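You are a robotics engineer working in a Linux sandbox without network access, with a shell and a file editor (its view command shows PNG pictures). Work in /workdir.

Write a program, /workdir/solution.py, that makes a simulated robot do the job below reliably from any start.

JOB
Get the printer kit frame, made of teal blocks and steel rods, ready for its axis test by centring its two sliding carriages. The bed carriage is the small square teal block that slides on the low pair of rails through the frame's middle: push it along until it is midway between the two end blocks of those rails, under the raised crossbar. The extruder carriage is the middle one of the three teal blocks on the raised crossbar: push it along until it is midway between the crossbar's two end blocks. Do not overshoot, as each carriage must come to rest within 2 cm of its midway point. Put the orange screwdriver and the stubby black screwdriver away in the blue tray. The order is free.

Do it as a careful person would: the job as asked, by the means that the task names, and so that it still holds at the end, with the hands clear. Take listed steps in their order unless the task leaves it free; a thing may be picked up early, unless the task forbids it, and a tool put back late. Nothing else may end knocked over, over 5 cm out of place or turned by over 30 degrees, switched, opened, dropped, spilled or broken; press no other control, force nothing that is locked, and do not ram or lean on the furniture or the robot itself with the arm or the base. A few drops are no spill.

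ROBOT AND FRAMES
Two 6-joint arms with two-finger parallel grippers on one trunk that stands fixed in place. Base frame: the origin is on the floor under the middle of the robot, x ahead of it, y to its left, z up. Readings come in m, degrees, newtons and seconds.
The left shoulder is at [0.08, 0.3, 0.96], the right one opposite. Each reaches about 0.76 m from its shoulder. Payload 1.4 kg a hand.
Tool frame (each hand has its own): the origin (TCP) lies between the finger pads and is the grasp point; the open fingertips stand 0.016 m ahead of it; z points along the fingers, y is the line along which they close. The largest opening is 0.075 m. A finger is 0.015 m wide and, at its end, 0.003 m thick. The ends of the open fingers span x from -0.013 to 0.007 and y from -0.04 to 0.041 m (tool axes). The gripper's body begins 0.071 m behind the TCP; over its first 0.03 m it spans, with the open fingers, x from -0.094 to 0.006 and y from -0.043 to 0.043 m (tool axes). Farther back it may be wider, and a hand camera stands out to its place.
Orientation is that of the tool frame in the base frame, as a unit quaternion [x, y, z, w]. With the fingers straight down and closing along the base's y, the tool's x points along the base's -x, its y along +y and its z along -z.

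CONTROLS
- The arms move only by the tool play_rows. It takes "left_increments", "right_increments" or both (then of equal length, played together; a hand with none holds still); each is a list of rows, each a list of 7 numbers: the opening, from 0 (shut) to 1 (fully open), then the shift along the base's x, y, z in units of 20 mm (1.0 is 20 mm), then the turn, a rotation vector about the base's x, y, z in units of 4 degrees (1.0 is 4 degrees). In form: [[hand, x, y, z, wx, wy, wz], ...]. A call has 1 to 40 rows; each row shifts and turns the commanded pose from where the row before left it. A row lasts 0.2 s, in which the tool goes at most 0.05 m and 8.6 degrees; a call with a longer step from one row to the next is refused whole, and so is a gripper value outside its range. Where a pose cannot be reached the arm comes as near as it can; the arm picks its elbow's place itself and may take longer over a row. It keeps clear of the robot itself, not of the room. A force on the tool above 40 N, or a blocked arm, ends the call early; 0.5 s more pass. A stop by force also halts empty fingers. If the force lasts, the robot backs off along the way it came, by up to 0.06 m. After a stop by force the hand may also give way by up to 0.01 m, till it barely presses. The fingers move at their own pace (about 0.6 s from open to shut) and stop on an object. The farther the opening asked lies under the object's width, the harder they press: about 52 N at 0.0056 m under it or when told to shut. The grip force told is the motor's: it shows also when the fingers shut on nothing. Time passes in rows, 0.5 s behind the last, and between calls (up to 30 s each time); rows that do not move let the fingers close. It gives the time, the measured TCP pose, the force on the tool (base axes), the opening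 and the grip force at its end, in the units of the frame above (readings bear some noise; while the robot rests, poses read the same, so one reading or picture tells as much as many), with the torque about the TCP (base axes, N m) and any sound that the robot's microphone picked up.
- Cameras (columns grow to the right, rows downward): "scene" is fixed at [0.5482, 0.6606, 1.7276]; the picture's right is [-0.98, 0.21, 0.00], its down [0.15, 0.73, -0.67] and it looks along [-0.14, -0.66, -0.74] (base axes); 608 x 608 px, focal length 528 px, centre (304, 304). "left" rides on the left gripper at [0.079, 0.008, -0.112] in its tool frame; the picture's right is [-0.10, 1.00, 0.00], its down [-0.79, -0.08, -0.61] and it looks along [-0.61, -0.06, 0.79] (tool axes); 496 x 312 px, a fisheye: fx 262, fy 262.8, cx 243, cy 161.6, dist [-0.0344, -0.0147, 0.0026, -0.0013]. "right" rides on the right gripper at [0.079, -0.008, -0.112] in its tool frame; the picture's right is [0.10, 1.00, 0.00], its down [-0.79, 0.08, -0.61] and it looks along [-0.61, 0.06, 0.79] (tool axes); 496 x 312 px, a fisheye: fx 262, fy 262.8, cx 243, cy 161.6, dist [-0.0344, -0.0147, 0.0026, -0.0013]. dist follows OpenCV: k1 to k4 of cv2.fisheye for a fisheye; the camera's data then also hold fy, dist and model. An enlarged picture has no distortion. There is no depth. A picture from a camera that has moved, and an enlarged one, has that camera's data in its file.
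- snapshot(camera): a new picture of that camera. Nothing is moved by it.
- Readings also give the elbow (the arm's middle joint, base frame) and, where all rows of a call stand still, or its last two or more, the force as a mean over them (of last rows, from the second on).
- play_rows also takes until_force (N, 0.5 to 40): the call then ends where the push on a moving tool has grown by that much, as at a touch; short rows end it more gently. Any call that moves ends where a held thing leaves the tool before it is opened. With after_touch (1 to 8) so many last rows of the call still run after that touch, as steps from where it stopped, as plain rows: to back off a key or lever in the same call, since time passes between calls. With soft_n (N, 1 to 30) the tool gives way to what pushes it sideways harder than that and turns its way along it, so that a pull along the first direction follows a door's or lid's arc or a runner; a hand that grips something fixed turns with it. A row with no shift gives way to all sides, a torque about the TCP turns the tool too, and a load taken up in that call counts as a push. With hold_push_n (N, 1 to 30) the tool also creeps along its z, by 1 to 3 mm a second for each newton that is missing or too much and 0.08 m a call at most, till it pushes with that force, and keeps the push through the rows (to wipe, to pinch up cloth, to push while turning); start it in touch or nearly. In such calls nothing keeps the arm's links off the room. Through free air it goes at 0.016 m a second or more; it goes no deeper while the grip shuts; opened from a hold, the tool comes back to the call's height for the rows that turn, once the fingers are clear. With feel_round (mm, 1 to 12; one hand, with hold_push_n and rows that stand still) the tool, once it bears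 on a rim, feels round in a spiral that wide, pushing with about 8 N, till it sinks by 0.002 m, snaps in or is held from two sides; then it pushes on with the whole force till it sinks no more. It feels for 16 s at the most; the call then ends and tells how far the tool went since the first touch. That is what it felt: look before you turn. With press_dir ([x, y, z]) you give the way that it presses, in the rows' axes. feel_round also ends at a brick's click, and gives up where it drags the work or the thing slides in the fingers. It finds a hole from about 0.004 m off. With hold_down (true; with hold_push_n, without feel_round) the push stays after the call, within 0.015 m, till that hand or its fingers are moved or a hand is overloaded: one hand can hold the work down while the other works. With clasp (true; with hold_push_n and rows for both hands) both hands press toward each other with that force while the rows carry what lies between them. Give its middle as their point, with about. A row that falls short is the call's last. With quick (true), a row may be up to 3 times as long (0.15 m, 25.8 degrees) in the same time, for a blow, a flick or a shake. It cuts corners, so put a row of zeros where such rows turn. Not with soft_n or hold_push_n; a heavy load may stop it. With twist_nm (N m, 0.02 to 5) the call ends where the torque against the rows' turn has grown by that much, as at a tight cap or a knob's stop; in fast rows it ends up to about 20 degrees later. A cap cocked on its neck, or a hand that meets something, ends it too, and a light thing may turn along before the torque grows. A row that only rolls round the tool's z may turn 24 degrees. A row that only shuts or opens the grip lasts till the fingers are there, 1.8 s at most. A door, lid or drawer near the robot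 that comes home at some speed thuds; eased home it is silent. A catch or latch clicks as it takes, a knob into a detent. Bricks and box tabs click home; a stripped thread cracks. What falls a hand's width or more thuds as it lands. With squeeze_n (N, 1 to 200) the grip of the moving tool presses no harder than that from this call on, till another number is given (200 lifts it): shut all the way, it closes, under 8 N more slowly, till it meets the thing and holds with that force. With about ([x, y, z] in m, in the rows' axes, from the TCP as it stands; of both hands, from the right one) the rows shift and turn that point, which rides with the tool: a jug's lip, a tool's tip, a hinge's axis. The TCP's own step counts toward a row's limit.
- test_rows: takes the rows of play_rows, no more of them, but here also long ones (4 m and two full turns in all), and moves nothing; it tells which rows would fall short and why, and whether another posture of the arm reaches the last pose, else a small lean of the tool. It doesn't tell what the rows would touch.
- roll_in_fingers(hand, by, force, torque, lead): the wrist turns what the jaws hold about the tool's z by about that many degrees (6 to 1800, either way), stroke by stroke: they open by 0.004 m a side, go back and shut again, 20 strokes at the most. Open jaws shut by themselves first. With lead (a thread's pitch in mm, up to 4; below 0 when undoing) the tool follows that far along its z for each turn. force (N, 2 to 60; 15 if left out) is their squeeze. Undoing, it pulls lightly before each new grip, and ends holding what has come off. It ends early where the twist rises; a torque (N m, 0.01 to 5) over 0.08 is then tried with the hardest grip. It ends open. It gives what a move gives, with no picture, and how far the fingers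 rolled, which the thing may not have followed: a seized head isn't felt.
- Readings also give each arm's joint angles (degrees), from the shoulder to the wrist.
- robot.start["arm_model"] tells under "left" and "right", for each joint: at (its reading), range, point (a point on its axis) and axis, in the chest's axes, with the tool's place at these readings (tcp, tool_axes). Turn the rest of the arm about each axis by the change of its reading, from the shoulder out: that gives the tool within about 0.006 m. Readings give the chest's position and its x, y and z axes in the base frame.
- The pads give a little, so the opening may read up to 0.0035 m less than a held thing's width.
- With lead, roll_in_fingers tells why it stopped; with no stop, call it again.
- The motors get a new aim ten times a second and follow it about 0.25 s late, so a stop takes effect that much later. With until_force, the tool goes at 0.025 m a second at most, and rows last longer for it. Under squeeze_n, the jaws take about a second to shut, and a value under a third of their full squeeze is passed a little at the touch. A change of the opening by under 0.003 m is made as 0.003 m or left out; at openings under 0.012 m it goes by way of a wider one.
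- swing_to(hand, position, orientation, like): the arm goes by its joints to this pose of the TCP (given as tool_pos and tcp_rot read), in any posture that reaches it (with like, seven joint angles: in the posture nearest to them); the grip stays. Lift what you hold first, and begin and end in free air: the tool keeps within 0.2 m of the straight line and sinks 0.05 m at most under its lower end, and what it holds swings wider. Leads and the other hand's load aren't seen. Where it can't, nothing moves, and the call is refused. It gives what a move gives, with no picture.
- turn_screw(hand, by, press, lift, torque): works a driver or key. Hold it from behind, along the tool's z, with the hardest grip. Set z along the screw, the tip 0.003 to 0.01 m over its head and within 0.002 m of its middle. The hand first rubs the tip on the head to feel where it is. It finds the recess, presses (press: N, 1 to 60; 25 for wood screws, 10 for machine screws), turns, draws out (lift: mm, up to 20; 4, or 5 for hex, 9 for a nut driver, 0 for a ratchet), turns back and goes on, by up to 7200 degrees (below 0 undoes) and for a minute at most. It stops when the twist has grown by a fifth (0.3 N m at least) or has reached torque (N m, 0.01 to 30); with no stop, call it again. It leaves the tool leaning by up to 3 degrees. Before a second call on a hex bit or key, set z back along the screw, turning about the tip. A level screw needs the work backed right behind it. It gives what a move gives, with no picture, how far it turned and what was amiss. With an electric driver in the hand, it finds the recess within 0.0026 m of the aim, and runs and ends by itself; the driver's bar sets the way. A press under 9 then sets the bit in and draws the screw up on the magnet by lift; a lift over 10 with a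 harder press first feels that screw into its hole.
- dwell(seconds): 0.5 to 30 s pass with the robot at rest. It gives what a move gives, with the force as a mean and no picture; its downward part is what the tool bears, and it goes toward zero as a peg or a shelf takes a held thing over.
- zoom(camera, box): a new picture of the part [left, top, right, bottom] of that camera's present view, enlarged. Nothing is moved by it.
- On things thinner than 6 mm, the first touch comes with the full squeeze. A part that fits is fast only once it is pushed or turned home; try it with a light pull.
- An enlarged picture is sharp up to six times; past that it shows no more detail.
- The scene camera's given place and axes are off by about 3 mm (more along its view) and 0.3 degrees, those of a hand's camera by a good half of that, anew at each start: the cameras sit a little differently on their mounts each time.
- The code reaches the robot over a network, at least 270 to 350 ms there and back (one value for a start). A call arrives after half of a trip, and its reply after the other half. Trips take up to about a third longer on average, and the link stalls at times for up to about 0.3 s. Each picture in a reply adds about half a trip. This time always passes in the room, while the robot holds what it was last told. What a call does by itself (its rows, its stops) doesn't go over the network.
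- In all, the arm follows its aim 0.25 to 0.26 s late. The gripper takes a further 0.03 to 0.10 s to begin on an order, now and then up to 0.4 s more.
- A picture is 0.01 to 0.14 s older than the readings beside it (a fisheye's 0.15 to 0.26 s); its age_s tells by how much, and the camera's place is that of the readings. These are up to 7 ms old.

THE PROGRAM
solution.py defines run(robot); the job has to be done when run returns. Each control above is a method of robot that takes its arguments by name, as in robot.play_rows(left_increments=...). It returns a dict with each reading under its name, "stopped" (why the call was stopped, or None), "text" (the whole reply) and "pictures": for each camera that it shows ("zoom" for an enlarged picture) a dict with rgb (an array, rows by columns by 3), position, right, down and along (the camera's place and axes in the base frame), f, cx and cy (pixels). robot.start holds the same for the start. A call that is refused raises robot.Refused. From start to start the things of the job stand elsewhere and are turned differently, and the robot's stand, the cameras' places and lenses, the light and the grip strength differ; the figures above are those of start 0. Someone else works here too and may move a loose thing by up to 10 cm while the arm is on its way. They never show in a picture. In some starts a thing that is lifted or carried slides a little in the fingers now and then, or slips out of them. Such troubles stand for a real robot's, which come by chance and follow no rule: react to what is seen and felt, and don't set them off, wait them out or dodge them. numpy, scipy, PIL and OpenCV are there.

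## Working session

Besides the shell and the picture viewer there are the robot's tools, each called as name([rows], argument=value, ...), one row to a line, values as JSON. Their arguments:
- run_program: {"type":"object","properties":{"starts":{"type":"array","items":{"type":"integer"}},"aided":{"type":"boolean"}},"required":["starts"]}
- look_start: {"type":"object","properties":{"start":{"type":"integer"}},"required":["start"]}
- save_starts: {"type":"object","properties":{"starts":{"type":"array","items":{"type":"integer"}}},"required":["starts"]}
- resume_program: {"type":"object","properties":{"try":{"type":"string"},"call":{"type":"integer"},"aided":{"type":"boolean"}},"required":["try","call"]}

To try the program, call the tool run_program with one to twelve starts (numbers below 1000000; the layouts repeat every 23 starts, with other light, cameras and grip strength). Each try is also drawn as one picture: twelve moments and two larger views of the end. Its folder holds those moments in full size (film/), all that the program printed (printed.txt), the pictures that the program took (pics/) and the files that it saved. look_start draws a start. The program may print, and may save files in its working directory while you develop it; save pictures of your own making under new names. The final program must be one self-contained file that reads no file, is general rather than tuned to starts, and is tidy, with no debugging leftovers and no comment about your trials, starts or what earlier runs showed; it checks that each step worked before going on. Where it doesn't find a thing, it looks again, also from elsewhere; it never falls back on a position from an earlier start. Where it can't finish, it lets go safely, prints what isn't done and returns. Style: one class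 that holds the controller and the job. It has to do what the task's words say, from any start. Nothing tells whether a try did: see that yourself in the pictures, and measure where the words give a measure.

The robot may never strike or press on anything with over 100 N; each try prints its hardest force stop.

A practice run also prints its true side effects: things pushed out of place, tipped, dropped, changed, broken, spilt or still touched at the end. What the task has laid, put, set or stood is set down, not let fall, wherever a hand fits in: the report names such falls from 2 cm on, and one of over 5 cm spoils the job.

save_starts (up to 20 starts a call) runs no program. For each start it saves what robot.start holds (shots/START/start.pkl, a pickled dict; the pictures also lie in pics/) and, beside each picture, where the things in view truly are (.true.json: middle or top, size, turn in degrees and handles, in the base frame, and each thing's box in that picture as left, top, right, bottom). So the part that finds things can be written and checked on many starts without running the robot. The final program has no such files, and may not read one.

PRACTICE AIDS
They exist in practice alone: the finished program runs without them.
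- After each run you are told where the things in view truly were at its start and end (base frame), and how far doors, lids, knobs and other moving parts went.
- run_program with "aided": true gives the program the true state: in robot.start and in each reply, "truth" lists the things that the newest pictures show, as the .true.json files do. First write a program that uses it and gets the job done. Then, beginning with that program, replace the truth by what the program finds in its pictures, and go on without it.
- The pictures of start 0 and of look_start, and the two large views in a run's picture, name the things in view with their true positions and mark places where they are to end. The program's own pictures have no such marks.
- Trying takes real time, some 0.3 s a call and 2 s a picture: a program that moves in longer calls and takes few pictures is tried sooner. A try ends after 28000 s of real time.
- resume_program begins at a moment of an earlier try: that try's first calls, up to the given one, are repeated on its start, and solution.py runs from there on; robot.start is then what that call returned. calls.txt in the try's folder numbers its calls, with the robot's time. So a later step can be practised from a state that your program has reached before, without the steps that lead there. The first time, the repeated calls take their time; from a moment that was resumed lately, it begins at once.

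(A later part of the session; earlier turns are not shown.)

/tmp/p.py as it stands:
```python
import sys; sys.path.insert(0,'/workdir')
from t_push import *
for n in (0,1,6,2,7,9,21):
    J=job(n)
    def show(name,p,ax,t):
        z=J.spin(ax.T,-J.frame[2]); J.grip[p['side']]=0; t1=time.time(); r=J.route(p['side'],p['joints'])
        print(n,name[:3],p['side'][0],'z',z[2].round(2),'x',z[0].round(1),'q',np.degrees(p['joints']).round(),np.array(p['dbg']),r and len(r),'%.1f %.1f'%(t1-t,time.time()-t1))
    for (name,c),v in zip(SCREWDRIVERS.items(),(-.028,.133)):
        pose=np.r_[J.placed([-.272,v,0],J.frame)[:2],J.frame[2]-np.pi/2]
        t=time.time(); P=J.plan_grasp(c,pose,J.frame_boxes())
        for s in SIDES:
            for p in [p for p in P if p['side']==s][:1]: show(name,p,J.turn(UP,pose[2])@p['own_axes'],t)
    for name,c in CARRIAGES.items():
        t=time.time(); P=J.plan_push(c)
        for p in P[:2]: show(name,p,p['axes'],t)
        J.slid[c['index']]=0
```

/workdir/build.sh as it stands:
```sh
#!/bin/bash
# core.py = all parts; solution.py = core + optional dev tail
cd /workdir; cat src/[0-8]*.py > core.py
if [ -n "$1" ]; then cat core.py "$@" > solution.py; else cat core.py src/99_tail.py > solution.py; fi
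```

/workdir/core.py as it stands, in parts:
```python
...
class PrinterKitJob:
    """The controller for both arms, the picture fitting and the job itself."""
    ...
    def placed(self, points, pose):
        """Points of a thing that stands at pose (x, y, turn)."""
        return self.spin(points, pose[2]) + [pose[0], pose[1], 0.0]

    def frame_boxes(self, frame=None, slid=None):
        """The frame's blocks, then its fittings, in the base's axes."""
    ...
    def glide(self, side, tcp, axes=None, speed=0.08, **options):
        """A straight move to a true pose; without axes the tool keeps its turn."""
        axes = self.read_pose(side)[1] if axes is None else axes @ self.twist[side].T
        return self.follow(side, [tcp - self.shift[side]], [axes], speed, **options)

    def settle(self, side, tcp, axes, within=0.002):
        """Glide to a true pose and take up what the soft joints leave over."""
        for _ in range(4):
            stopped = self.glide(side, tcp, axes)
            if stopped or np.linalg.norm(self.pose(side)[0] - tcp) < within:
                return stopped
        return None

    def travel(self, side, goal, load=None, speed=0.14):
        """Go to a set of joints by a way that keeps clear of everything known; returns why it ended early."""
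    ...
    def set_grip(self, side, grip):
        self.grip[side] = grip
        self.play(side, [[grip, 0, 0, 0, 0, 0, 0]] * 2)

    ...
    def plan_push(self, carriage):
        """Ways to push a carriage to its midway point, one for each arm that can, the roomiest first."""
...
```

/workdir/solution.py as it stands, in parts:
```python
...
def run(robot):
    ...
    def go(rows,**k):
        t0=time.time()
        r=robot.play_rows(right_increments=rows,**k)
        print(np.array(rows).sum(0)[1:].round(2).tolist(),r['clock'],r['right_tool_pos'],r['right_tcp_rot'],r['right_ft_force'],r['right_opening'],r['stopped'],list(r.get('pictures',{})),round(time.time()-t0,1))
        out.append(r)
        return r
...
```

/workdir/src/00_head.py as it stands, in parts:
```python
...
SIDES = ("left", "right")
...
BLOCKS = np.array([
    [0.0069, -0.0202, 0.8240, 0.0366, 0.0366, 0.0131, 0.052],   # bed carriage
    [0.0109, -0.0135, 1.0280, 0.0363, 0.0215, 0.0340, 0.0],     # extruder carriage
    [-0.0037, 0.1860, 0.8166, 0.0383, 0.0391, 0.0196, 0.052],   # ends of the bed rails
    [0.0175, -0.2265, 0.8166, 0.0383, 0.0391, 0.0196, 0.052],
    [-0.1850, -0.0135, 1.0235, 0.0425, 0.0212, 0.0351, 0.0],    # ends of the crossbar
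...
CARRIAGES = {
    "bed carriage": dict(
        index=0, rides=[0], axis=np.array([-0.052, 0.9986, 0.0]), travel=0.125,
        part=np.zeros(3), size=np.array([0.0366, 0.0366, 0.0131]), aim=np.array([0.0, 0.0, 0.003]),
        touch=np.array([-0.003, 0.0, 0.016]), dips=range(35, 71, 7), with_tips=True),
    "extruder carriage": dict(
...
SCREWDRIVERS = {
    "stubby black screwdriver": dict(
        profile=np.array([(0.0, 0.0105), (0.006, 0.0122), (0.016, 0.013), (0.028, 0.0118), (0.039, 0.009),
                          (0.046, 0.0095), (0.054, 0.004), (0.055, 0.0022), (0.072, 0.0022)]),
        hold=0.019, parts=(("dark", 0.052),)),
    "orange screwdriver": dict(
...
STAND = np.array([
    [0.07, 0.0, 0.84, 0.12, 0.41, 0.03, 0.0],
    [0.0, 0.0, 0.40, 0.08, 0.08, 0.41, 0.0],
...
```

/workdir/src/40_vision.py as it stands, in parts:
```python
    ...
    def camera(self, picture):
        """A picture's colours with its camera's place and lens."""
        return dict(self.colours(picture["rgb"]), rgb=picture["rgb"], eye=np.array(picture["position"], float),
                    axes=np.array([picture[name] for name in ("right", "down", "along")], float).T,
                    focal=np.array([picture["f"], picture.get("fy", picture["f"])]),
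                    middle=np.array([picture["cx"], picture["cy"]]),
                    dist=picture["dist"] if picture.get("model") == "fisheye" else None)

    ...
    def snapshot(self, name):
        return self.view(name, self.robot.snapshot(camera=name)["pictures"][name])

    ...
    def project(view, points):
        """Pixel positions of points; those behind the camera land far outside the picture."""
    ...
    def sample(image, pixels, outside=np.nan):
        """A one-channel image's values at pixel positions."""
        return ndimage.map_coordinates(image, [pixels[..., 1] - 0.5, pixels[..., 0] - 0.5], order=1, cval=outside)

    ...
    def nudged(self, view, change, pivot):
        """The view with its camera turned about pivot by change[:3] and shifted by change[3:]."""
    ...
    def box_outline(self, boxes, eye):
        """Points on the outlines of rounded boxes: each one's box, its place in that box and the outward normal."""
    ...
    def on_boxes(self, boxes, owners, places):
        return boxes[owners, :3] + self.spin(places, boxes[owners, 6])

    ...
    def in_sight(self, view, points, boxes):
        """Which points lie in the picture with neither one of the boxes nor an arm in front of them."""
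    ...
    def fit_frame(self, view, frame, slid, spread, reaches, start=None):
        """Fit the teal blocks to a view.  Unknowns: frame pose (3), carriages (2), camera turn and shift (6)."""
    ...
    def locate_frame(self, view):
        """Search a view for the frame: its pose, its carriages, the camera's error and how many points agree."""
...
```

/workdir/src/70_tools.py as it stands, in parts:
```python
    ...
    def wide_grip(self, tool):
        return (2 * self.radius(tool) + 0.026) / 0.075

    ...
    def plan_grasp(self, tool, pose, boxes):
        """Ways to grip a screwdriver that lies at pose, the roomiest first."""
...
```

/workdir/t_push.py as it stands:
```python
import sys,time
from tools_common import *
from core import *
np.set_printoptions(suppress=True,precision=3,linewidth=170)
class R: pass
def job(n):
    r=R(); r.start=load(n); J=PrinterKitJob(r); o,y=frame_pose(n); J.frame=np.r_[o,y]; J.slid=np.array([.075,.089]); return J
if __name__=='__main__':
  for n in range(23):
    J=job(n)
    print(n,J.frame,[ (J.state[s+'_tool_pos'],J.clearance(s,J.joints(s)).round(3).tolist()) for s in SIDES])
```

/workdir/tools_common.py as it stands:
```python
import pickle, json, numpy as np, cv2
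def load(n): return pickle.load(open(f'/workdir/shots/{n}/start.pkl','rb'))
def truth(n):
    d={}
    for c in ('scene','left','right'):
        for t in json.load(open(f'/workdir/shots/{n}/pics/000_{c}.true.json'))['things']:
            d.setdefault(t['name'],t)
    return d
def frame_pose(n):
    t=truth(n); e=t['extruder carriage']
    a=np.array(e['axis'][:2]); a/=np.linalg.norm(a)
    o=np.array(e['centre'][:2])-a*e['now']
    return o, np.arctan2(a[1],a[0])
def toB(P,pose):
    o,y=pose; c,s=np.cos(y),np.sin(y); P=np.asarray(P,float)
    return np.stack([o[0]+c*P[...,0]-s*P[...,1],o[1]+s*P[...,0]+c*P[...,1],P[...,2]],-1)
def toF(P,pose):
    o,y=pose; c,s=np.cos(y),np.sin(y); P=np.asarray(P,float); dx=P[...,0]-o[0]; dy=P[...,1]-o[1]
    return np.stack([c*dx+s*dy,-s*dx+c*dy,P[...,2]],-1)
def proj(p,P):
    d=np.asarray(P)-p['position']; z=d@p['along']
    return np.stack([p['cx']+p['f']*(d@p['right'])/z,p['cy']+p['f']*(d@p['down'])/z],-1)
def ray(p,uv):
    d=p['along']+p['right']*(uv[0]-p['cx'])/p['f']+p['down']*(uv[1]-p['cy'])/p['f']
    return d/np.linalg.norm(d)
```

```bash
cd /workdir; cat > /tmp/pl.py <<'E'
import sys; sys.path.insert(0,'/workdir')
from tools_common import *
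from scipy.spatial.transform import Rotation as Rot
names,X,D=pickle.load(open('fit.pkl','rb'))
ims=[]
for n,d,c in ((17,D[-3],(.19,-.41,.85)),(16,D[-1],(.19,-.41,.85)),(22,D[-2],(.19,.41,.85)),(8,D[8],(.1,.41,.85))):
    p=pickle.load(open(f'big{n}.pkl','rb')) if n!=8 else load(n)['pictures']['scene']; pose=frame_pose(n)
    def pr(P):
        o=toF(p['position'],pose); return proj(p,toB((toF(P,pose)-o-d[3:])@Rot.from_rotvec(d[:3]).as_matrix()+o,pose))
    q=pr(np.array(c)).astype(int); w=120 if n!=8 else 100; k=200/w
    big=np.pad(p['rgb'],((200,200),(200,200),(0,0)))
    im=cv2.resize((255*(big[200+q[1]-w:200+q[1]+w,200+q[0]-w:200+q[0]+w,::-1]/255)**.5).astype(np.uint8),(400,400),interpolation=cv2.INTER_CUBIC)
    for x in (-.05,.09,.14,.19):
        for y in (-.41,-.36,.36,.41):
            for z in (.81,.87):
                if x in (.09,.14) and abs(y)<.4: continue
                u=(pr(np.array([x,y,z]))-q+w)*k; cv2.circle(im,(int(u[0]),int(u[1])),2,(0,0,255) if z>.85 else (0,255,0),-1)
    ims.append(im)
cv2.imwrite('/tmp/a.png',np.hstack(ims))
E
python3 /tmp/pl.py
```

```text
(no output)
```

View /tmp/a.png

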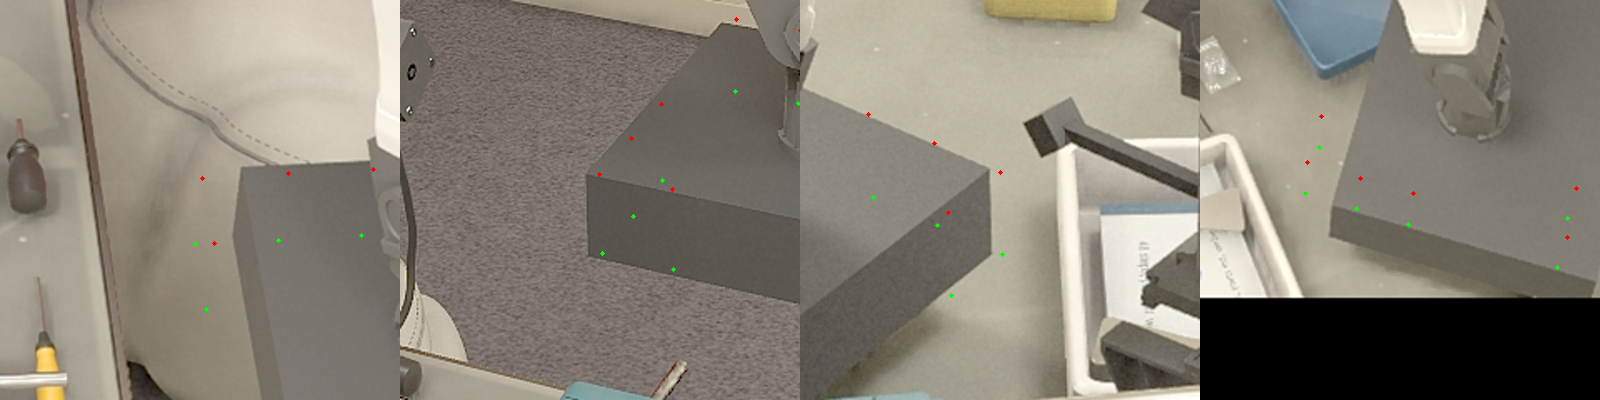

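```bash
cd /workdir; cat > /tmp/pl2.py <<'E'
import sys; sys.path.insert(0,'/workdir')
from tools_common import *
from scipy.spatial.transform import Rotation as Rot
from scipy.optimize import least_squares
names,X,D=pickle.load(open('fit.pkl','rb'))
obs=[]
for n,d,c,top,bot,sg in ((17,D[-3],(.19,-.41,.85),(241,168),(233,235),-1),(16,D[-1],(.19,-.41,.85),(186,174),(188,256),-1),(22,D[-2],(.19,.41,.85),(189,170),(191,254),1),(8,D[8],(.1,.41,.85),(131,207),(130,237),1)):
    p=pickle.load(open(f'big{n}.pkl','rb')) if n!=8 else load(n)['pictures']['scene']; pose=frame_pose(n)
    def pr(P,p=p,pose=pose,d=d):
        o=toF(p['position'],pose); return proj(p,toB((toF(P,pose)-o-d[3:])@Rot.from_rotvec(d[:3]).as_matrix()+o,pose))
    q=pr(np.array(c)).astype(int); w=120 if n!=8 else 100; k=200/w
    obs.append((pr,np.array(top)/k+q-w,np.array(bot)/k+q-w,sg))
    if n==16: back=(pr,np.array([323,24])/k+q-w)
r=least_squares(lambda z:np.concatenate([np.r_[pr(np.array([z[0],sg*z[1],z[2]]))-t,pr(np.array([z[0],sg*z[1],z[3]]))-b] for pr,t,b,sg in obs]+[back[0](np.array([z[4],-z[1],z[2]]))-back[1]]),[.17,.42,.86,.8,-.05])
print(r.x.round(4),np.abs(r.fun).max())
E
python3 /tmp/pl2.py
```

```text
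[ 0.1618  0.4341  0.8478  0.7855 -0.0818] 1.775529859010021
```

```bash
cd /workdir; sed -i 's/\[0.07, 0.0, 0.84, 0.12, 0.41, 0.03, 0.0\]/[0.04, 0.0, 0.82, 0.122, 0.433, 0.032, 0.0]/' src/00_head.py; sed -i 's/2 \* self.radius(tool) + 0.026/2 * self.radius(tool) + 0.02/' src/70_tools.py
cat >> src/40_vision.py <<'E'

    def rough_turn(self, view):
        """The turn of a hand camera about the TCP that best lays the blocks' outlines on the picture."""
        boxes = self.frame_boxes()
        owners, places, normals = self.box_outline(boxes[:len(BLOCKS)], view["eye"])
        inside, outside = (self.on_boxes(boxes, owners, places + push * normals) for push in (-0.008, 0.008))
        seen = self.in_sight(view, outside, boxes)
        turns = np.radians(list(itertools.product(range(-8, 9, 2), repeat=3)))
        rotations = Rotation.from_rotvec(turns).as_matrix()
        inside, outside = (self.sample(view["teal"], self.project(view, view["pivot"] + (points[seen] - view["pivot"]) @ rotations), 0)
                           for points in (inside, outside))
        return turns[((inside - outside).sum(1) - 100 * (turns ** 2).sum(1)).argmax()]

    def register(self, view, doubt=(0.004, 0.004)):
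        """Fit a view's camera and the carriages to the known frame; the view as corrected, and the fit."""
        start = np.zeros(11)
        if view["name"] != "scene":
            view = self.nudged(view, np.r_[0, 0, 0, self.shift[view["name"]]], view["pivot"])
            view["pivot"] = view["pivot"] + self.shift[view["name"]]
            start[5:8] = self.rough_turn(view)
        spread = np.r_[1e-5, 1e-5, 1e-5, doubt, view["spread"]]
        unknowns, left, met, due = self.fit_frame(view, self.frame, self.slid, spread,
                                                  (0.02, 0.014, 0.01, 0.006, 0.004, 0.003), start)
        fit = dict(slid=self.slid + unknowns[3:5], doubt=left[3:5], error=unknowns[5:], left=left[5:],
                   met=met, due=due, good=met >= max(25, 0.4 * due))
        return (self.nudged(view, fit["error"], view["pivot"]) if fit["good"] else view), fit

    def sight_frame(self, side, doubt=(0.004, 0.004)):
        """Look through a hand's camera and learn from the frame where that hand truly is."""
        view, fit = self.register(self.snapshot(side), doubt)
        if fit["good"]:
            self.shift[side] = self.shift[side] + fit["error"][3:]
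            self.twist[side] = view["tool"].T @ Rotation.from_rotvec(fit["error"][:3]).as_matrix() @ view["tool"]
        return view, fit

    def zoom(self, points, margin=0.03):
        """An enlarged scene picture of the place where the points are; None if it lies out of view."""
        whole = self.camera(self.robot.start["pictures"]["scene"])
        size = min(whole["rgb"].shape[:2])
        pixels = self.project(whole, np.reshape(points, (-1, 3))).clip(0, size)
        low, high = pixels.min(0), pixels.max(0)
        border = margin * whole["focal"][0] / np.linalg.norm(np.reshape(points, (-1, 3)).mean(0) - whole["eye"])
        width = int(np.clip((high - low).max() + 2 * border, size / 5, size))
        left, top = np.clip((low + high - width) / 2, 0, size - width).astype(int).tolist()
        reply = self.robot.zoom(camera="scene", box=[left, top, left + width, top + width])
        return self.view("scene", reply["pictures"]["zoom"])
E
cat > dev_log.py <<'E'


# ---- development only
import pickle, time
np.set_printoptions(suppress=True, precision=4, linewidth=170)
LOG = []
class Logged:
    def __init__(self, robot, job):
        self._r = robot; self.start = robot.start; self.Refused = robot.Refused; self.job = job
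    def __getattr__(self, name):
        f = getattr(self._r, name)
        def call(**k):
            r = f(**k)
            j = self.job[0]
            LOG.append(dict(call=name, args=k, reply=r, state=dict(j.state), frame=j.frame, slid=j.slid.copy(),
                            shift={s: v.copy() for s, v in j.shift.items()}, twist={s: v.copy() for s, v in j.twist.items()}))
            if r.get("stopped"): print("   STOP", len(LOG), r["stopped"])
            return r
        return call
def make(robot, cls):
    box = []; j = cls(Logged(robot, box)); box.append(j); return j
def dump(robot):
    pickle.dump(dict(start=robot.start, log=LOG), open("log.pkl", "wb"))
E
cat > dev_probe.py <<'E'
def run(robot):
    J = make(robot, PrinterKitJob)
    try:
        f = J.locate_frame(J.view("scene", robot.start["pictures"]["scene"]))
        J.frame, J.slid = f["frame"], f["slid"]
        def look(tag, side):
            v, fit = J.sight_frame(side)
            print(len(LOG), tag, side, fit["met"], fit["due"], "rot", np.degrees(fit["error"][:3]).round(1), "shift", (J.shift[side]*1000).round(1), "sd", np.degrees(fit["left"][:3]).round(1), (fit["left"][3:]*1000).round(1), (fit["slid"]*1000).round(1))
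        for (name, c), v in zip(SCREWDRIVERS.items(), (-.028, .133)):
            pose = np.r_[J.placed([-.272, v, 0], J.frame)[:2], J.frame[2]-np.pi/2]
            P = J.plan_grasp(c, pose, J.frame_boxes())
            if not P: print("no grasp"); continue
            p = P[0]; s = p["side"]; print(p["dbg"])
            J.set_grip(s, J.wide_grip(c))
            print(J.travel(s, p["joints"])); look(name, s)
            J.robot.zoom(camera=s, box=[123, 0, 363, 240])
            J.zoom(J.pose(s)[0], .15)
        for name, c in CARRIAGES.items():
            P = J.plan_push(c)
            if not P: print("no push"); continue
            p = P[0]; s = p["side"]; print(p["dbg"])
            o = SIDES[1-SIDES.index(s)]
            J.set_grip(s, 0.0)
            print(J.travel(s, p["joints"])); look(name, s)
            way = abs(J.slid[c["index"]])
            J.settle(s, p["centred"]+(way+.012)*p["back"]+.035*p["away"], p["axes"]); look(name, s)
            J.settle(s, p["centred"]+(way+.012)*p["back"], p["axes"]); look(name, s)
            J.zoom(J.pose(s)[0], .08)
            for at in (way*.6, .02, 0.):
                print(J.glide(s, p["centred"]+at*p["back"], p["axes"], speed=.03), J.state[s+"_ft_force"], (J.pose(s)[0]-p["centred"]).round(4))
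                J.slid[c["index"]] = (J.pose(s)[0]-p["centred"])@p["back"]
                look("push", s); J.zoom(J.pose(s)[0], .08)
            J.glide(s, p["centred"]+.015*p["back"]); J.glide(s, p["centred"]+.03*p["back"]+.07*p["away"]); look("after", s)
    finally:
        dump(robot)
E
./build.sh dev_log.py dev_probe.py; python3 /tmp/p.py | sed 's/  */ /g' | grep -E "^2 |^21 ext"
```

```text
2 stu r z [ 0.27 0.12 -0.95] x [-0. 1. 0.1] q [-67. 20. 122. 38. -17. 22.] [0.025 0.865 0.005] 2 0.0 0.0
2 ora r z [ 0. -0.24 -0.97] x [-0. 1. -0.2] q [-19. -10. 152. 33. 13. 71.] [0.004 0.3 0.007] 16 0.0 1.5
2 bed r z [ 0.49 -0.44 -0.75] x [-0.8 0.2 -0.6] q [ 0. 16. 110. 21. 26. 14.] [0.019 0.034 0.844 0.864] 14 0.9 1.3
2 ext r z [ 0.39 -0.88 -0.28] x [-0.1 0.3 -1. ] q [ 6. 46. 50. 37. 66. 41.] [0.03 0.034 0.141 0.796] 11 0.1 1.9
```

run_program(starts=[12,17])

```text
start 12: the program ran to its end; ended at 82 s after 58 calls; force stops 0; side effects: none; picture: runs/005_start12/film.png
truly, at the start (base frame, m): black stubby screwdriver middle [0.544, -0.218, 0.753], turned -45.0 degrees; finished parts tray middle [0.303, 0.054, 0.754], turned 142.0 degrees; orange screwdriver middle [0.438, -0.113, 0.748], turned -45.0 degrees; bed carriage middle [0.667, 0.047, 0.824], slid to -0.075 (shut -0.125, open 0.12); extruder carriage middle [0.775, 0.076, 1.031], slid to 0.1 (shut -0.085, open 0.115); teal hex driver middle [0.356, 0.295, 0.747], turned -122.0 degrees; orange pulley bag middle [0.377, 0.333, 0.751], turned -44.0 degrees; spare nut bag middle [0.335, 0.261, 0.749], turned -45.0 degrees; long screw bag middle [0.48, 0.337, 0.75], turned -45.0 degrees; steel nut bag middle [0.466, 0.18, 0.752], turned -45.0 degrees; inner tension screw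 middle [0.527, 0.161, 0.821], turned to 0.0 degrees (shut 0.0, open 1080.0); inner tension plunger middle [0.532, 0.156, 0.821], slid to 0.0 (shut 0.0, open 0.002); print spatula middle [0.34, 0.463, 0.776], turned -155.0 degrees; long black screw middle [0.553, 0.363, 0.743], turned -46.0 degrees; filament offcut middle [0.569, 0.279, 0.741], turned -45.0 degrees; motor screw bag middle [0.54, 0.423, 0.75], turned -45.0 degrees
truly, at the end (base frame, m): black stubby screwdriver middle [0.544, -0.218, 0.753], turned -45.0 degrees; finished parts tray middle [0.303, 0.054, 0.754], turned 142.0 degrees; orange screwdriver middle [0.438, -0.113, 0.748], turned -45.0 degrees; bed carriage middle [0.727, -0.007, 0.824], slid to 0.006 (shut -0.125, open 0.12); extruder carriage middle [0.711, 0.012, 1.03], slid to 0.009 (shut -0.085, open 0.115); cross gantry middle [0.707, -0.011, 1.028], slid to -0.0018 (shut -0.1, open 0.1); extruder lead middle [0.724, 0.072, 0.917]; gantry motor lead middle [0.576, -0.101, 0.867]; short black screw middle [0.377, 0.111, 0.744], turned 123.0 degrees; pliers handle middle [0.556, 0.057, 0.745], turned to -0.0 degrees (shut 0.0, open 24.0); printer kit frame middle [0.734, -0.011, 1.002], turned -45.0 degrees; gantry cable bundle middle [0.633, -0.084, 0.75], turned -49.0 degrees; blue pliers middle [0.581, 0.085, 0.745], turned -45.0 degrees; inner tension plunger middle [0.532, 0.156, 0.821], slid to 0.0 (shut 0.0, open 0.002); steel nut bag middle [0.466, 0.18, 0.752], turned -45.0 degrees; outer tension plunger middle [0.544, 0.17, 0.821], slid to 0.0 (shut 0.0, open 0.002)
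truly, parts that move: bed carriage slides from -125 (shut) to 120 (open) mm: -75 at the start, -75 to 6 on the way, 6 at the end; extruder carriage slides from -85 (shut) to 115 (open) mm: 100 at the start, 9 to 100 on the way, 9 at the end; inner tension screw turns from 0 (shut) to 1080 (open) degrees: 0 at the start, 0 to 0 on the way, 0 at the end; inner tension plunger slides from 0 (shut) to 2 (open) mm: 0 at the start, 0 to 0 on the way, 0 at the end; pliers handle turns from 0 (shut) to 24 (open) degrees: -0 at the start, -0 to -0 on the way, -0 at the end; cross gantry slides from -100 (shut) to 100 (open) mm: -0.6 at the start, -1.8 to -0.6 on the way, -1.8 at the end; outer tension plunger slides from 0 (shut) to 2 (open) mm: 0 at the start, 0 to 0 on the way, 0 at the end; outer tension screw turns from 0 (shut) to 1080 (open) degrees: 0 at the start, 0 to 0 on the way, 0 at the end
3200610218))
None
3 stubby black screwdriver right 31 58 rot [ 3.  -0.2 -2.3] shift [0.4 0.6 2.5] sd [1.1 0.9 0.3] [2.9 1.7 6.3] [75.5 89. ]
(np.float64(0.009245312202247375), np.float64(0.749923413853989), np.float64(0.005171865438571699))
None
8 orange screwdriver right 80 145 rot [ 1.8 -4.  -2.4] shift [-0.6  7.4 -6.4] sd [0.3 0.2 0.2] [1.5 0.8 1.5] [73.6 88.7]
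(np.float64(0.011464738812798803), np.float64(0.03166113558798342), np.float64(0.15176313871155678), np.float64(1.0441856077654634))
None
13 bed carriage left 132 226 rot [ 4.3 -0.7 -2.9] shift [-8.   9.1 -7.6] sd [0.2 0.2 0.2] [1.  1.2 0.9] [73.8 88.4]
18 bed carriage left 94 206 rot [ 3.1  0.  -2.6] shift [-5.5  8.7 -8.9] sd [0.2 0.2 0.2] [1.1 0.9 0.9] [74.7 89.7]
23 bed carriage left 72 155 rot [ 4.4 -1.3 -2.2] shift [ -2.5   6.3 -10. ] sd [0.2 0.3 0.4] [1.8 1.5 0.8] [74.4 88.9]
None [-10.1, 4.6, 2.2] [-0.0298  0.0371  0.0012]
26 push left 78 144 rot [ 4.4 -0.9 -2.3] shift [-4.4  9.8 -8.7] sd [0.2 0.2 0.3] [1.7 1.3 0.9] [47.4 88.5]
None [-5.3, 3.3, 2.1] [-0.0102  0.0179  0.0031]
29 push left 63 137 rot [ 4.3 -0.4 -0.8] shift [-4.5 10.3 -8.7] sd [0.2 0.3 0.6] [2.5 2.2 1. ] [19. 89.]
None [1.0, 0.8, 3.3] [0.0029 0.0011 0.0034]
32 push left 62 129 rot [ 4.5 -0.9 -2. ] shift [-2.1 11.6 -9.1] sd [0.2 0.4 0.9] [2.7 3.2 1.1] [-2.4 89. ]
36 after left 93 185 rot [ 2.9  0.1 -2.5] shift [ -2.9  10.9 -10.2] sd [0.2 0.3 0.2] [1.1 1.1 0.9] [-1.9 89. ]
(np.float64(0.02958070620514291), np.float64(0.048557384628458614), np.float64(0.22297027165723793), np.float64(0.889398321496295))
None
39 extruder carriage left 107 149 rot [ 3.1 -2.1  0.4] shift [-0.9  3.3 -8.5] sd [0.2 0.4 0.4] [2.9 0.8 1.2] [-1.5 89.4]
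42 extruder carriage left 73 115 rot [ 3.3 -2.9  0.4] shift [ 1.7  3.5 -9. ] sd [0.3 0.6 0.5] [3.8 0.9 1.5] [-1.5 87.2]
45 extruder carriage left 58 96 rot [ 3.4 -2.6  0.6] shift [ 1.1  7.5 -9.4] sd [0.6 0.9 0.5] [3.9 1.3 1.7] [-1.5 88.6]
None [11.3, 0.4, -1.4] [ 0.048   0.0568 -0.0176]
48 push left 55 102 rot [ 3.6 -2.7  0.7] shift [ 4.8  8.9 -9.5] sd [0.4 0.7 0.4] [3.7 1.2 1.6] [-1.5 71.6]
None [8.4, 1.9, -2.3] [ 0.0173  0.0217 -0.0173]
51 push left 104 141 rot [ 3.8 -2.3  0.4] shift [ 5.   9.3 -8.8] sd [0.2 0.4 0.3] [2.2 1.  0.9] [-1.5 22.7]
None [6.5, 3.3, -3.0] [ 0.0014  0.0046 -0.0161]
54 push left 98 138 rot [ 3.9 -2.3  0.5] shift [  5.2   9.6 -10. ] sd [0.2 0.4 0.3] [2.2 1.2 0.9] [-1.5 -0.2]
58 after left 98 121 rot [ 3.7 -3.1  0. ] shift [ 3.9  4.4 -7.8] sd [0.3 0.4 0.4] [2.2 1.5 0.9] [-1.5  1.5]

start 17: the program ran to its end; ended at 75 s after 55 calls; force stops 0; side effects: none; picture: runs/005_start17/film.png
truly, at the start (base frame, m): black stubby screwdriver middle [0.28, -0.539, 0.753], turned -90.0 degrees; finished parts tray middle [0.337, -0.069, 0.754], turned 95.0 degrees; orange screwdriver middle [0.28, -0.389, 0.748], turned -90.0 degrees; bed carriage middle [0.555, -0.439, 0.824], slid to -0.075 (shut -0.125, open 0.12); extruder carriage middle [0.652, -0.494, 1.031], slid to 0.1 (shut -0.085, open 0.115); gantry motor lead middle [0.386, -0.479, 0.867]; tape lock middle [0.315, -0.821, 0.754], slid to 0.0 (shut 0.0, open 0.007); tape measure middle [0.311, -0.854, 0.754], turned -162.0 degrees; tape hook middle [0.305, -0.876, 0.754], slid to -0.0 (shut 0.0, open 0.5); maroon nut driver middle [0.45, -0.772, 0.758], turned -46.0 degrees; gantry cable bundle middle [0.439, -0.507, 0.75], turned -94.0 degrees; plate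 cleaner spray trigger middle [0.7, 0.36, 0.92], turned to -0.0 degrees (shut 0.0, open 20.0); large hex key middle [0.477, -0.638, 0.743], turned -70.0 degrees; sponge middle [0.565, 0.565, 0.756]; feed key middle [0.332, -0.921, 0.771], slid to -0.0 (shut 0.0, open 0.002); guide book cover middle [0.687, 0.148, 0.767], turned to -0.0 degrees (shut 0.0, open 175.0)
truly, at the end (base frame, m): black stubby screwdriver middle [0.28, -0.539, 0.753], turned -90.0 degrees; finished parts tray middle [0.337, -0.069, 0.754], turned 95.0 degrees; orange screwdriver middle [0.28, -0.389, 0.748], turned -90.0 degrees; bed carriage middle [0.559, -0.516, 0.824], slid to 0.0021 (shut -0.125, open 0.12); extruder carriage middle [0.556, -0.494, 1.03], slid to 0.0044 (shut -0.085, open 0.115); cross gantry middle [0.542, -0.507, 1.028], slid to -0.0016 (shut -0.1, open 0.1); extruder lead middle [0.61, -0.453, 0.915]; printer kit frame middle [0.561, -0.527, 1.002], turned -90.0 degrees; extruder cable bundle middle [0.641, -0.449, 0.79], turned -115.0 degrees; outer tension screw middle [0.554, -0.258, 0.821], turned to -0.0 degrees (shut 0.0, open 1080.0); inner tension screw middle [0.536, -0.259, 0.821], turned to 0.0 degrees (shut 0.0, open 1080.0); blue pliers middle [0.521, -0.35, 0.745], turned -90.0 degrees; bed motor lead middle [0.624, -0.296, 0.75]; bed cable bundle middle [0.703, -0.345, 0.75], turned -83.0 degrees; pliers handle middle [0.483, -0.353, 0.745], turned to -0.0 degrees (shut 0.0, open 24.0); lift cable bundle middle [0.503, -0.511, 0.75], turned -1.0 degrees
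truly, parts that move: bed carriage slides from -125 (shut) to 120 (open) mm: -75 at the start, -75 to 2.1 on the way, 2.1 at the end; extruder carriage slides from -85 (shut) to 115 (open) mm: 100 at the start, 4.4 to 100 on the way, 4.4 at the end; tape lock slides from 0 (shut) to 7 (open) mm: 0 at the start, 0 to 0 on the way, 0 at the end; tape hook slides from 0 (shut) to 500 (open) mm: -0 at the start, -0 to -0 on the way, -0 at the end; plate cleaner spray trigger turns from 0 (shut) to 20 (open) degrees: -0 at the start, -0 to -0 on the way, -0 at the end; feed key slides from 0 (shut) to 2 (open) mm: -0 at the start, -0 to -0 on the way, -0 at the end; guide book cover turns from 0 (shut) to 175 (open) degrees: -0 at the start, -0 to -0 on the way, -0 at the end; pliers handle turns from 0 (shut) to 24 (open) degrees: -0 at the start, -0 to -0 on the way, -0 at the end
.float64(0.005028213200610218))
None
3 stubby black screwdriver right 26 52 rot [ 1.  -1.4  0.9] shift [-0.9  3.9  4.7] sd [0.7 1.1 0.7] [2.2 1.7 4.6] [74.6 90. ]
(np.float64(0.009245312202247365), np.float64(0.43340096853420373), np.float64(0.005171865438571699))
None
8 orange screwdriver right 71 160 rot [ 1.  -0.6  2.4] shift [ 1.1  4.9 -6.6] sd [0.4 0.4 0.2] [1.3 1.1 1.8] [74.8 90. ]
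(np.float64(0.0204847918679651), np.float64(0.02998173908890101), np.float64(0.7908187992699933), np.float64(0.9130233529603681))
None
13 bed carriage right 150 230 rot [-0.1 -0.2  1.9] shift [-4.8  8.5 -5.2] sd [0.2 0.2 0.2] [1.1 0.7 0.8] [75.2 90. ]
18 bed carriage right 104 183 rot [0.2 0.1 2.1] shift [-3.3 10.7 -4.9] sd [0.2 0.2 0.2] [1.3 0.8 0.8] [75.6 90. ]
21 bed carriage right 77 157 rot [ 0.1 -0.1  2. ] shift [-3.  10.7 -4.3] sd [0.2 0.2 0.2] [1.4 1.1 0.9] [74.9 90. ]
None [-5.8, 4.4, 1.9] [0.0008 0.0588 0.0021]
24 push right 78 144 rot [ 0.2 -0.4  2.4] shift [-3.5 10.8 -4.1] sd [0.2 0.3 0.2] [1.5 0.9 0.8] [57.6 90. ]
None [-3.8, 3.3, 2.6] [0.0031 0.0197 0.002 ]
27 push right 77 141 rot [0.6 0.2 2.1] shift [-0.5 11.7 -1.6] sd [0.3 0.4 0.3] [1.7 1.  1.2] [19.1 90. ]
None [-1.5, 3.9, 4.2] [0.0039 0.0004 0.0044]
30 push right 72 143 rot [1.2 1.1 2.3] shift [ 2.  10.5  1.4] sd [0.3 0.3 0.4] [1.8 1.5 1.1] [ 0.9 90. ]
34 after right 122 178 rot [1.2 1.6 1.1] shift [5.9 9.  1. ] sd [0.2 0.2 0.2] [1.4 0.9 1. ] [-1.6 90. ]
(np.float64(0.03000979946599704), np.float64(0.034041178877432854), np.float64(0.13764763536778224), np.float64(0.7221616115657596))
None
37 extruder carriage right 32 58 rot [ 0.7  1.  -0.1] shift [ 5.9  3.6 -1.7] sd [1.7 0.5 1. ] [4.2 3.  3.6] [ 0.2 88.7]
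40 extruder carriage right 38 57 rot [-0.5  2.2  0.2] shift [ 7.   3.6 -0.4] sd [2.2 1.  1.9] [4.6 3.4 4. ] [ 0.2 90.6]
42 extruder carriage right 26 50 rot [-0.2  1.4 -0. ] shift [ 7.5  4.1 -1.8] sd [2.3 1.2 2.2] [4.2 3.4 3.2] [ 0.2 89.9]
None [9.6, 0.5, -1.8] [ 0.0622  0.0036 -0.0184]
45 push right 35 61 rot [-0.7  0.7  0.5] shift [10.5  5.6 -4.5] sd [1.6 0.6 0.9] [3.8 3.  2.3] [ 0.2 61.6]
None [12.5, 0.6, -6.5] [ 0.0224  0.0042 -0.02  ]
48 push right 39 81 rot [-0.5  0.4  0.3] shift [13.5  7.1 -5.5] sd [1.6 0.6 0.9] [4.1 2.9 2.8] [ 0.2 21.6]
None [10.0, 2.1, -7.1] [ 0.0029  0.0048 -0.0161]
51 push right 40 90 rot [-0.4  0.3  0. ] shift [16.6  7.9 -6.8] sd [1.6 0.6 0.9] [4.2 2.9 3. ] [0.2 1.8]
55 after right 82 128 rot [-2.7 -0.3 -0.1] shift [13.7 -0.5 -9.2] sd [0.6 0.5 0.4] [3.6 1.5 1.4] [0.2 1.1]
```

```bash
cd /workdir; cat > replay.py <<'E'
import sys,time
from tools_common import *
from core import *
np.set_printoptions(suppress=True,precision=3,linewidth=170)
class R: pass
def open_run(path):
    d=pickle.load(open(f'/workdir/runs/{path}/log.pkl','rb')); r=R(); r.start=d['start']; return PrinterKitJob(r),d['log']
def view_at(J,log,i):
    e=log[i-1]; J.state=dict(e['state']); J.frame=e['frame']; J.slid=e['slid'].copy(); J.shift={k:v.copy() for k,v in e['shift'].items()}; J.twist=dict(e['twist'])
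    (k,p),=e['reply']['pictures'].items()
    return J.view(e['args']['camera'],p)
def bgr(v,g=.75): return np.ascontiguousarray((255*(v['rgb'][...,::-1]/255)**g).astype(np.uint8))
def dots(im,q,c=(0,0,255),r=1):
    for u in q:
        if np.abs(u).max()<5000: cv2.circle(im,(int(u[0]),int(u[1])),r,c,-1)
def overlay(J,v,slid=None):
    im=bgr(v); b=J.frame_boxes(slid=slid); o,p,n=J.box_outline(b[:14],v['eye']); P=J.on_boxes(b,o,p); k=J.in_sight(v,J.on_boxes(b,o,p+.003*n),b)
    dots(im,J.project(v,P[k])); return im
def sheet(ims,cols,path='/tmp/a.png',h=312):
    ims=[cv2.resize(i,(int(i.shape[1]*h/i.shape[0]),h),interpolation=cv2.INTER_AREA) for i in ims]
    rows=[np.hstack(ims[i:i+cols]) for i in range(0,len(ims),cols)]; w=max(r.shape[1] for r in rows)
    cv2.imwrite(path,np.vstack([np.pad(r,((0,0),(0,w-r.shape[1]),(0,0))) for r in rows]))
E
python3 -c "
from replay import *
ims=[]
for run,idx in (('005_start12',(3,8,13,32,45,51)),('005_start17',(30,42,48))):
    J,log=open_run(run)
    for i in idx:
        v,f=J.register(view_at(J,log,i)); ims.append(overlay(J,v,f['slid']))
sheet(ims,3)
"
```

```text
(no output)
```

View /tmp/a.png

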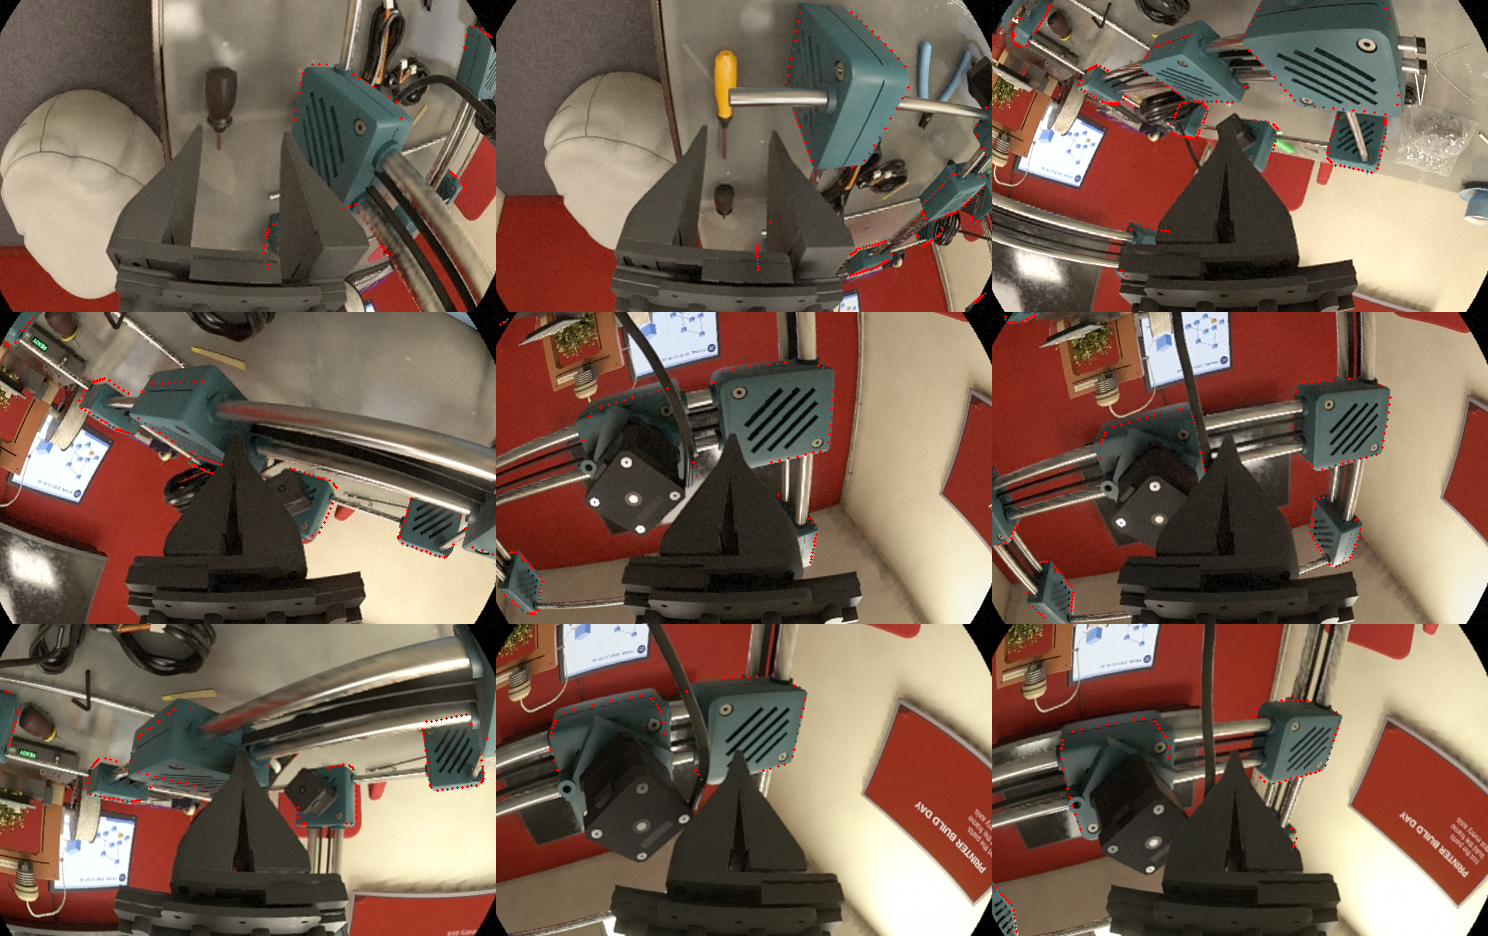

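```bash
cd /workdir; python3 -c "
from replay import *
ims=[]
for run,idx in (('005_start12',(46,52,33)),('005_start17',(43,49,25))):
    J,log=open_run(run)
    for i in idx: ims.append(bgr(view_at(J,log,i),.6))
sheet(ims,3,h=450)
J,log=open_run('005_start12')
for i in (44,47,50,53): print(log[i-1]['reply']['left_joint angles'],log[i-1]['reply']['left_torque'])
"
```

```text
[6.1, 60.2, 0.0, 47.9, -17.0, 65.9, 4.1] [-0.04, 0.03, -0.02]
[9.2, 53.5, 0.0, 63.7, -25.3, 72.0, 4.0] [-0.02, 0.12, -0.07]
[13.1, 47.1, 0.0, 73.9, -27.6, 73.3, 3.5] [-0.01, 0.04, -0.03]
[15.3, 44.6, 0.0, 78.7, -30.2, 75.2, 3.7] [0.01, 0.04, -0.09]
```

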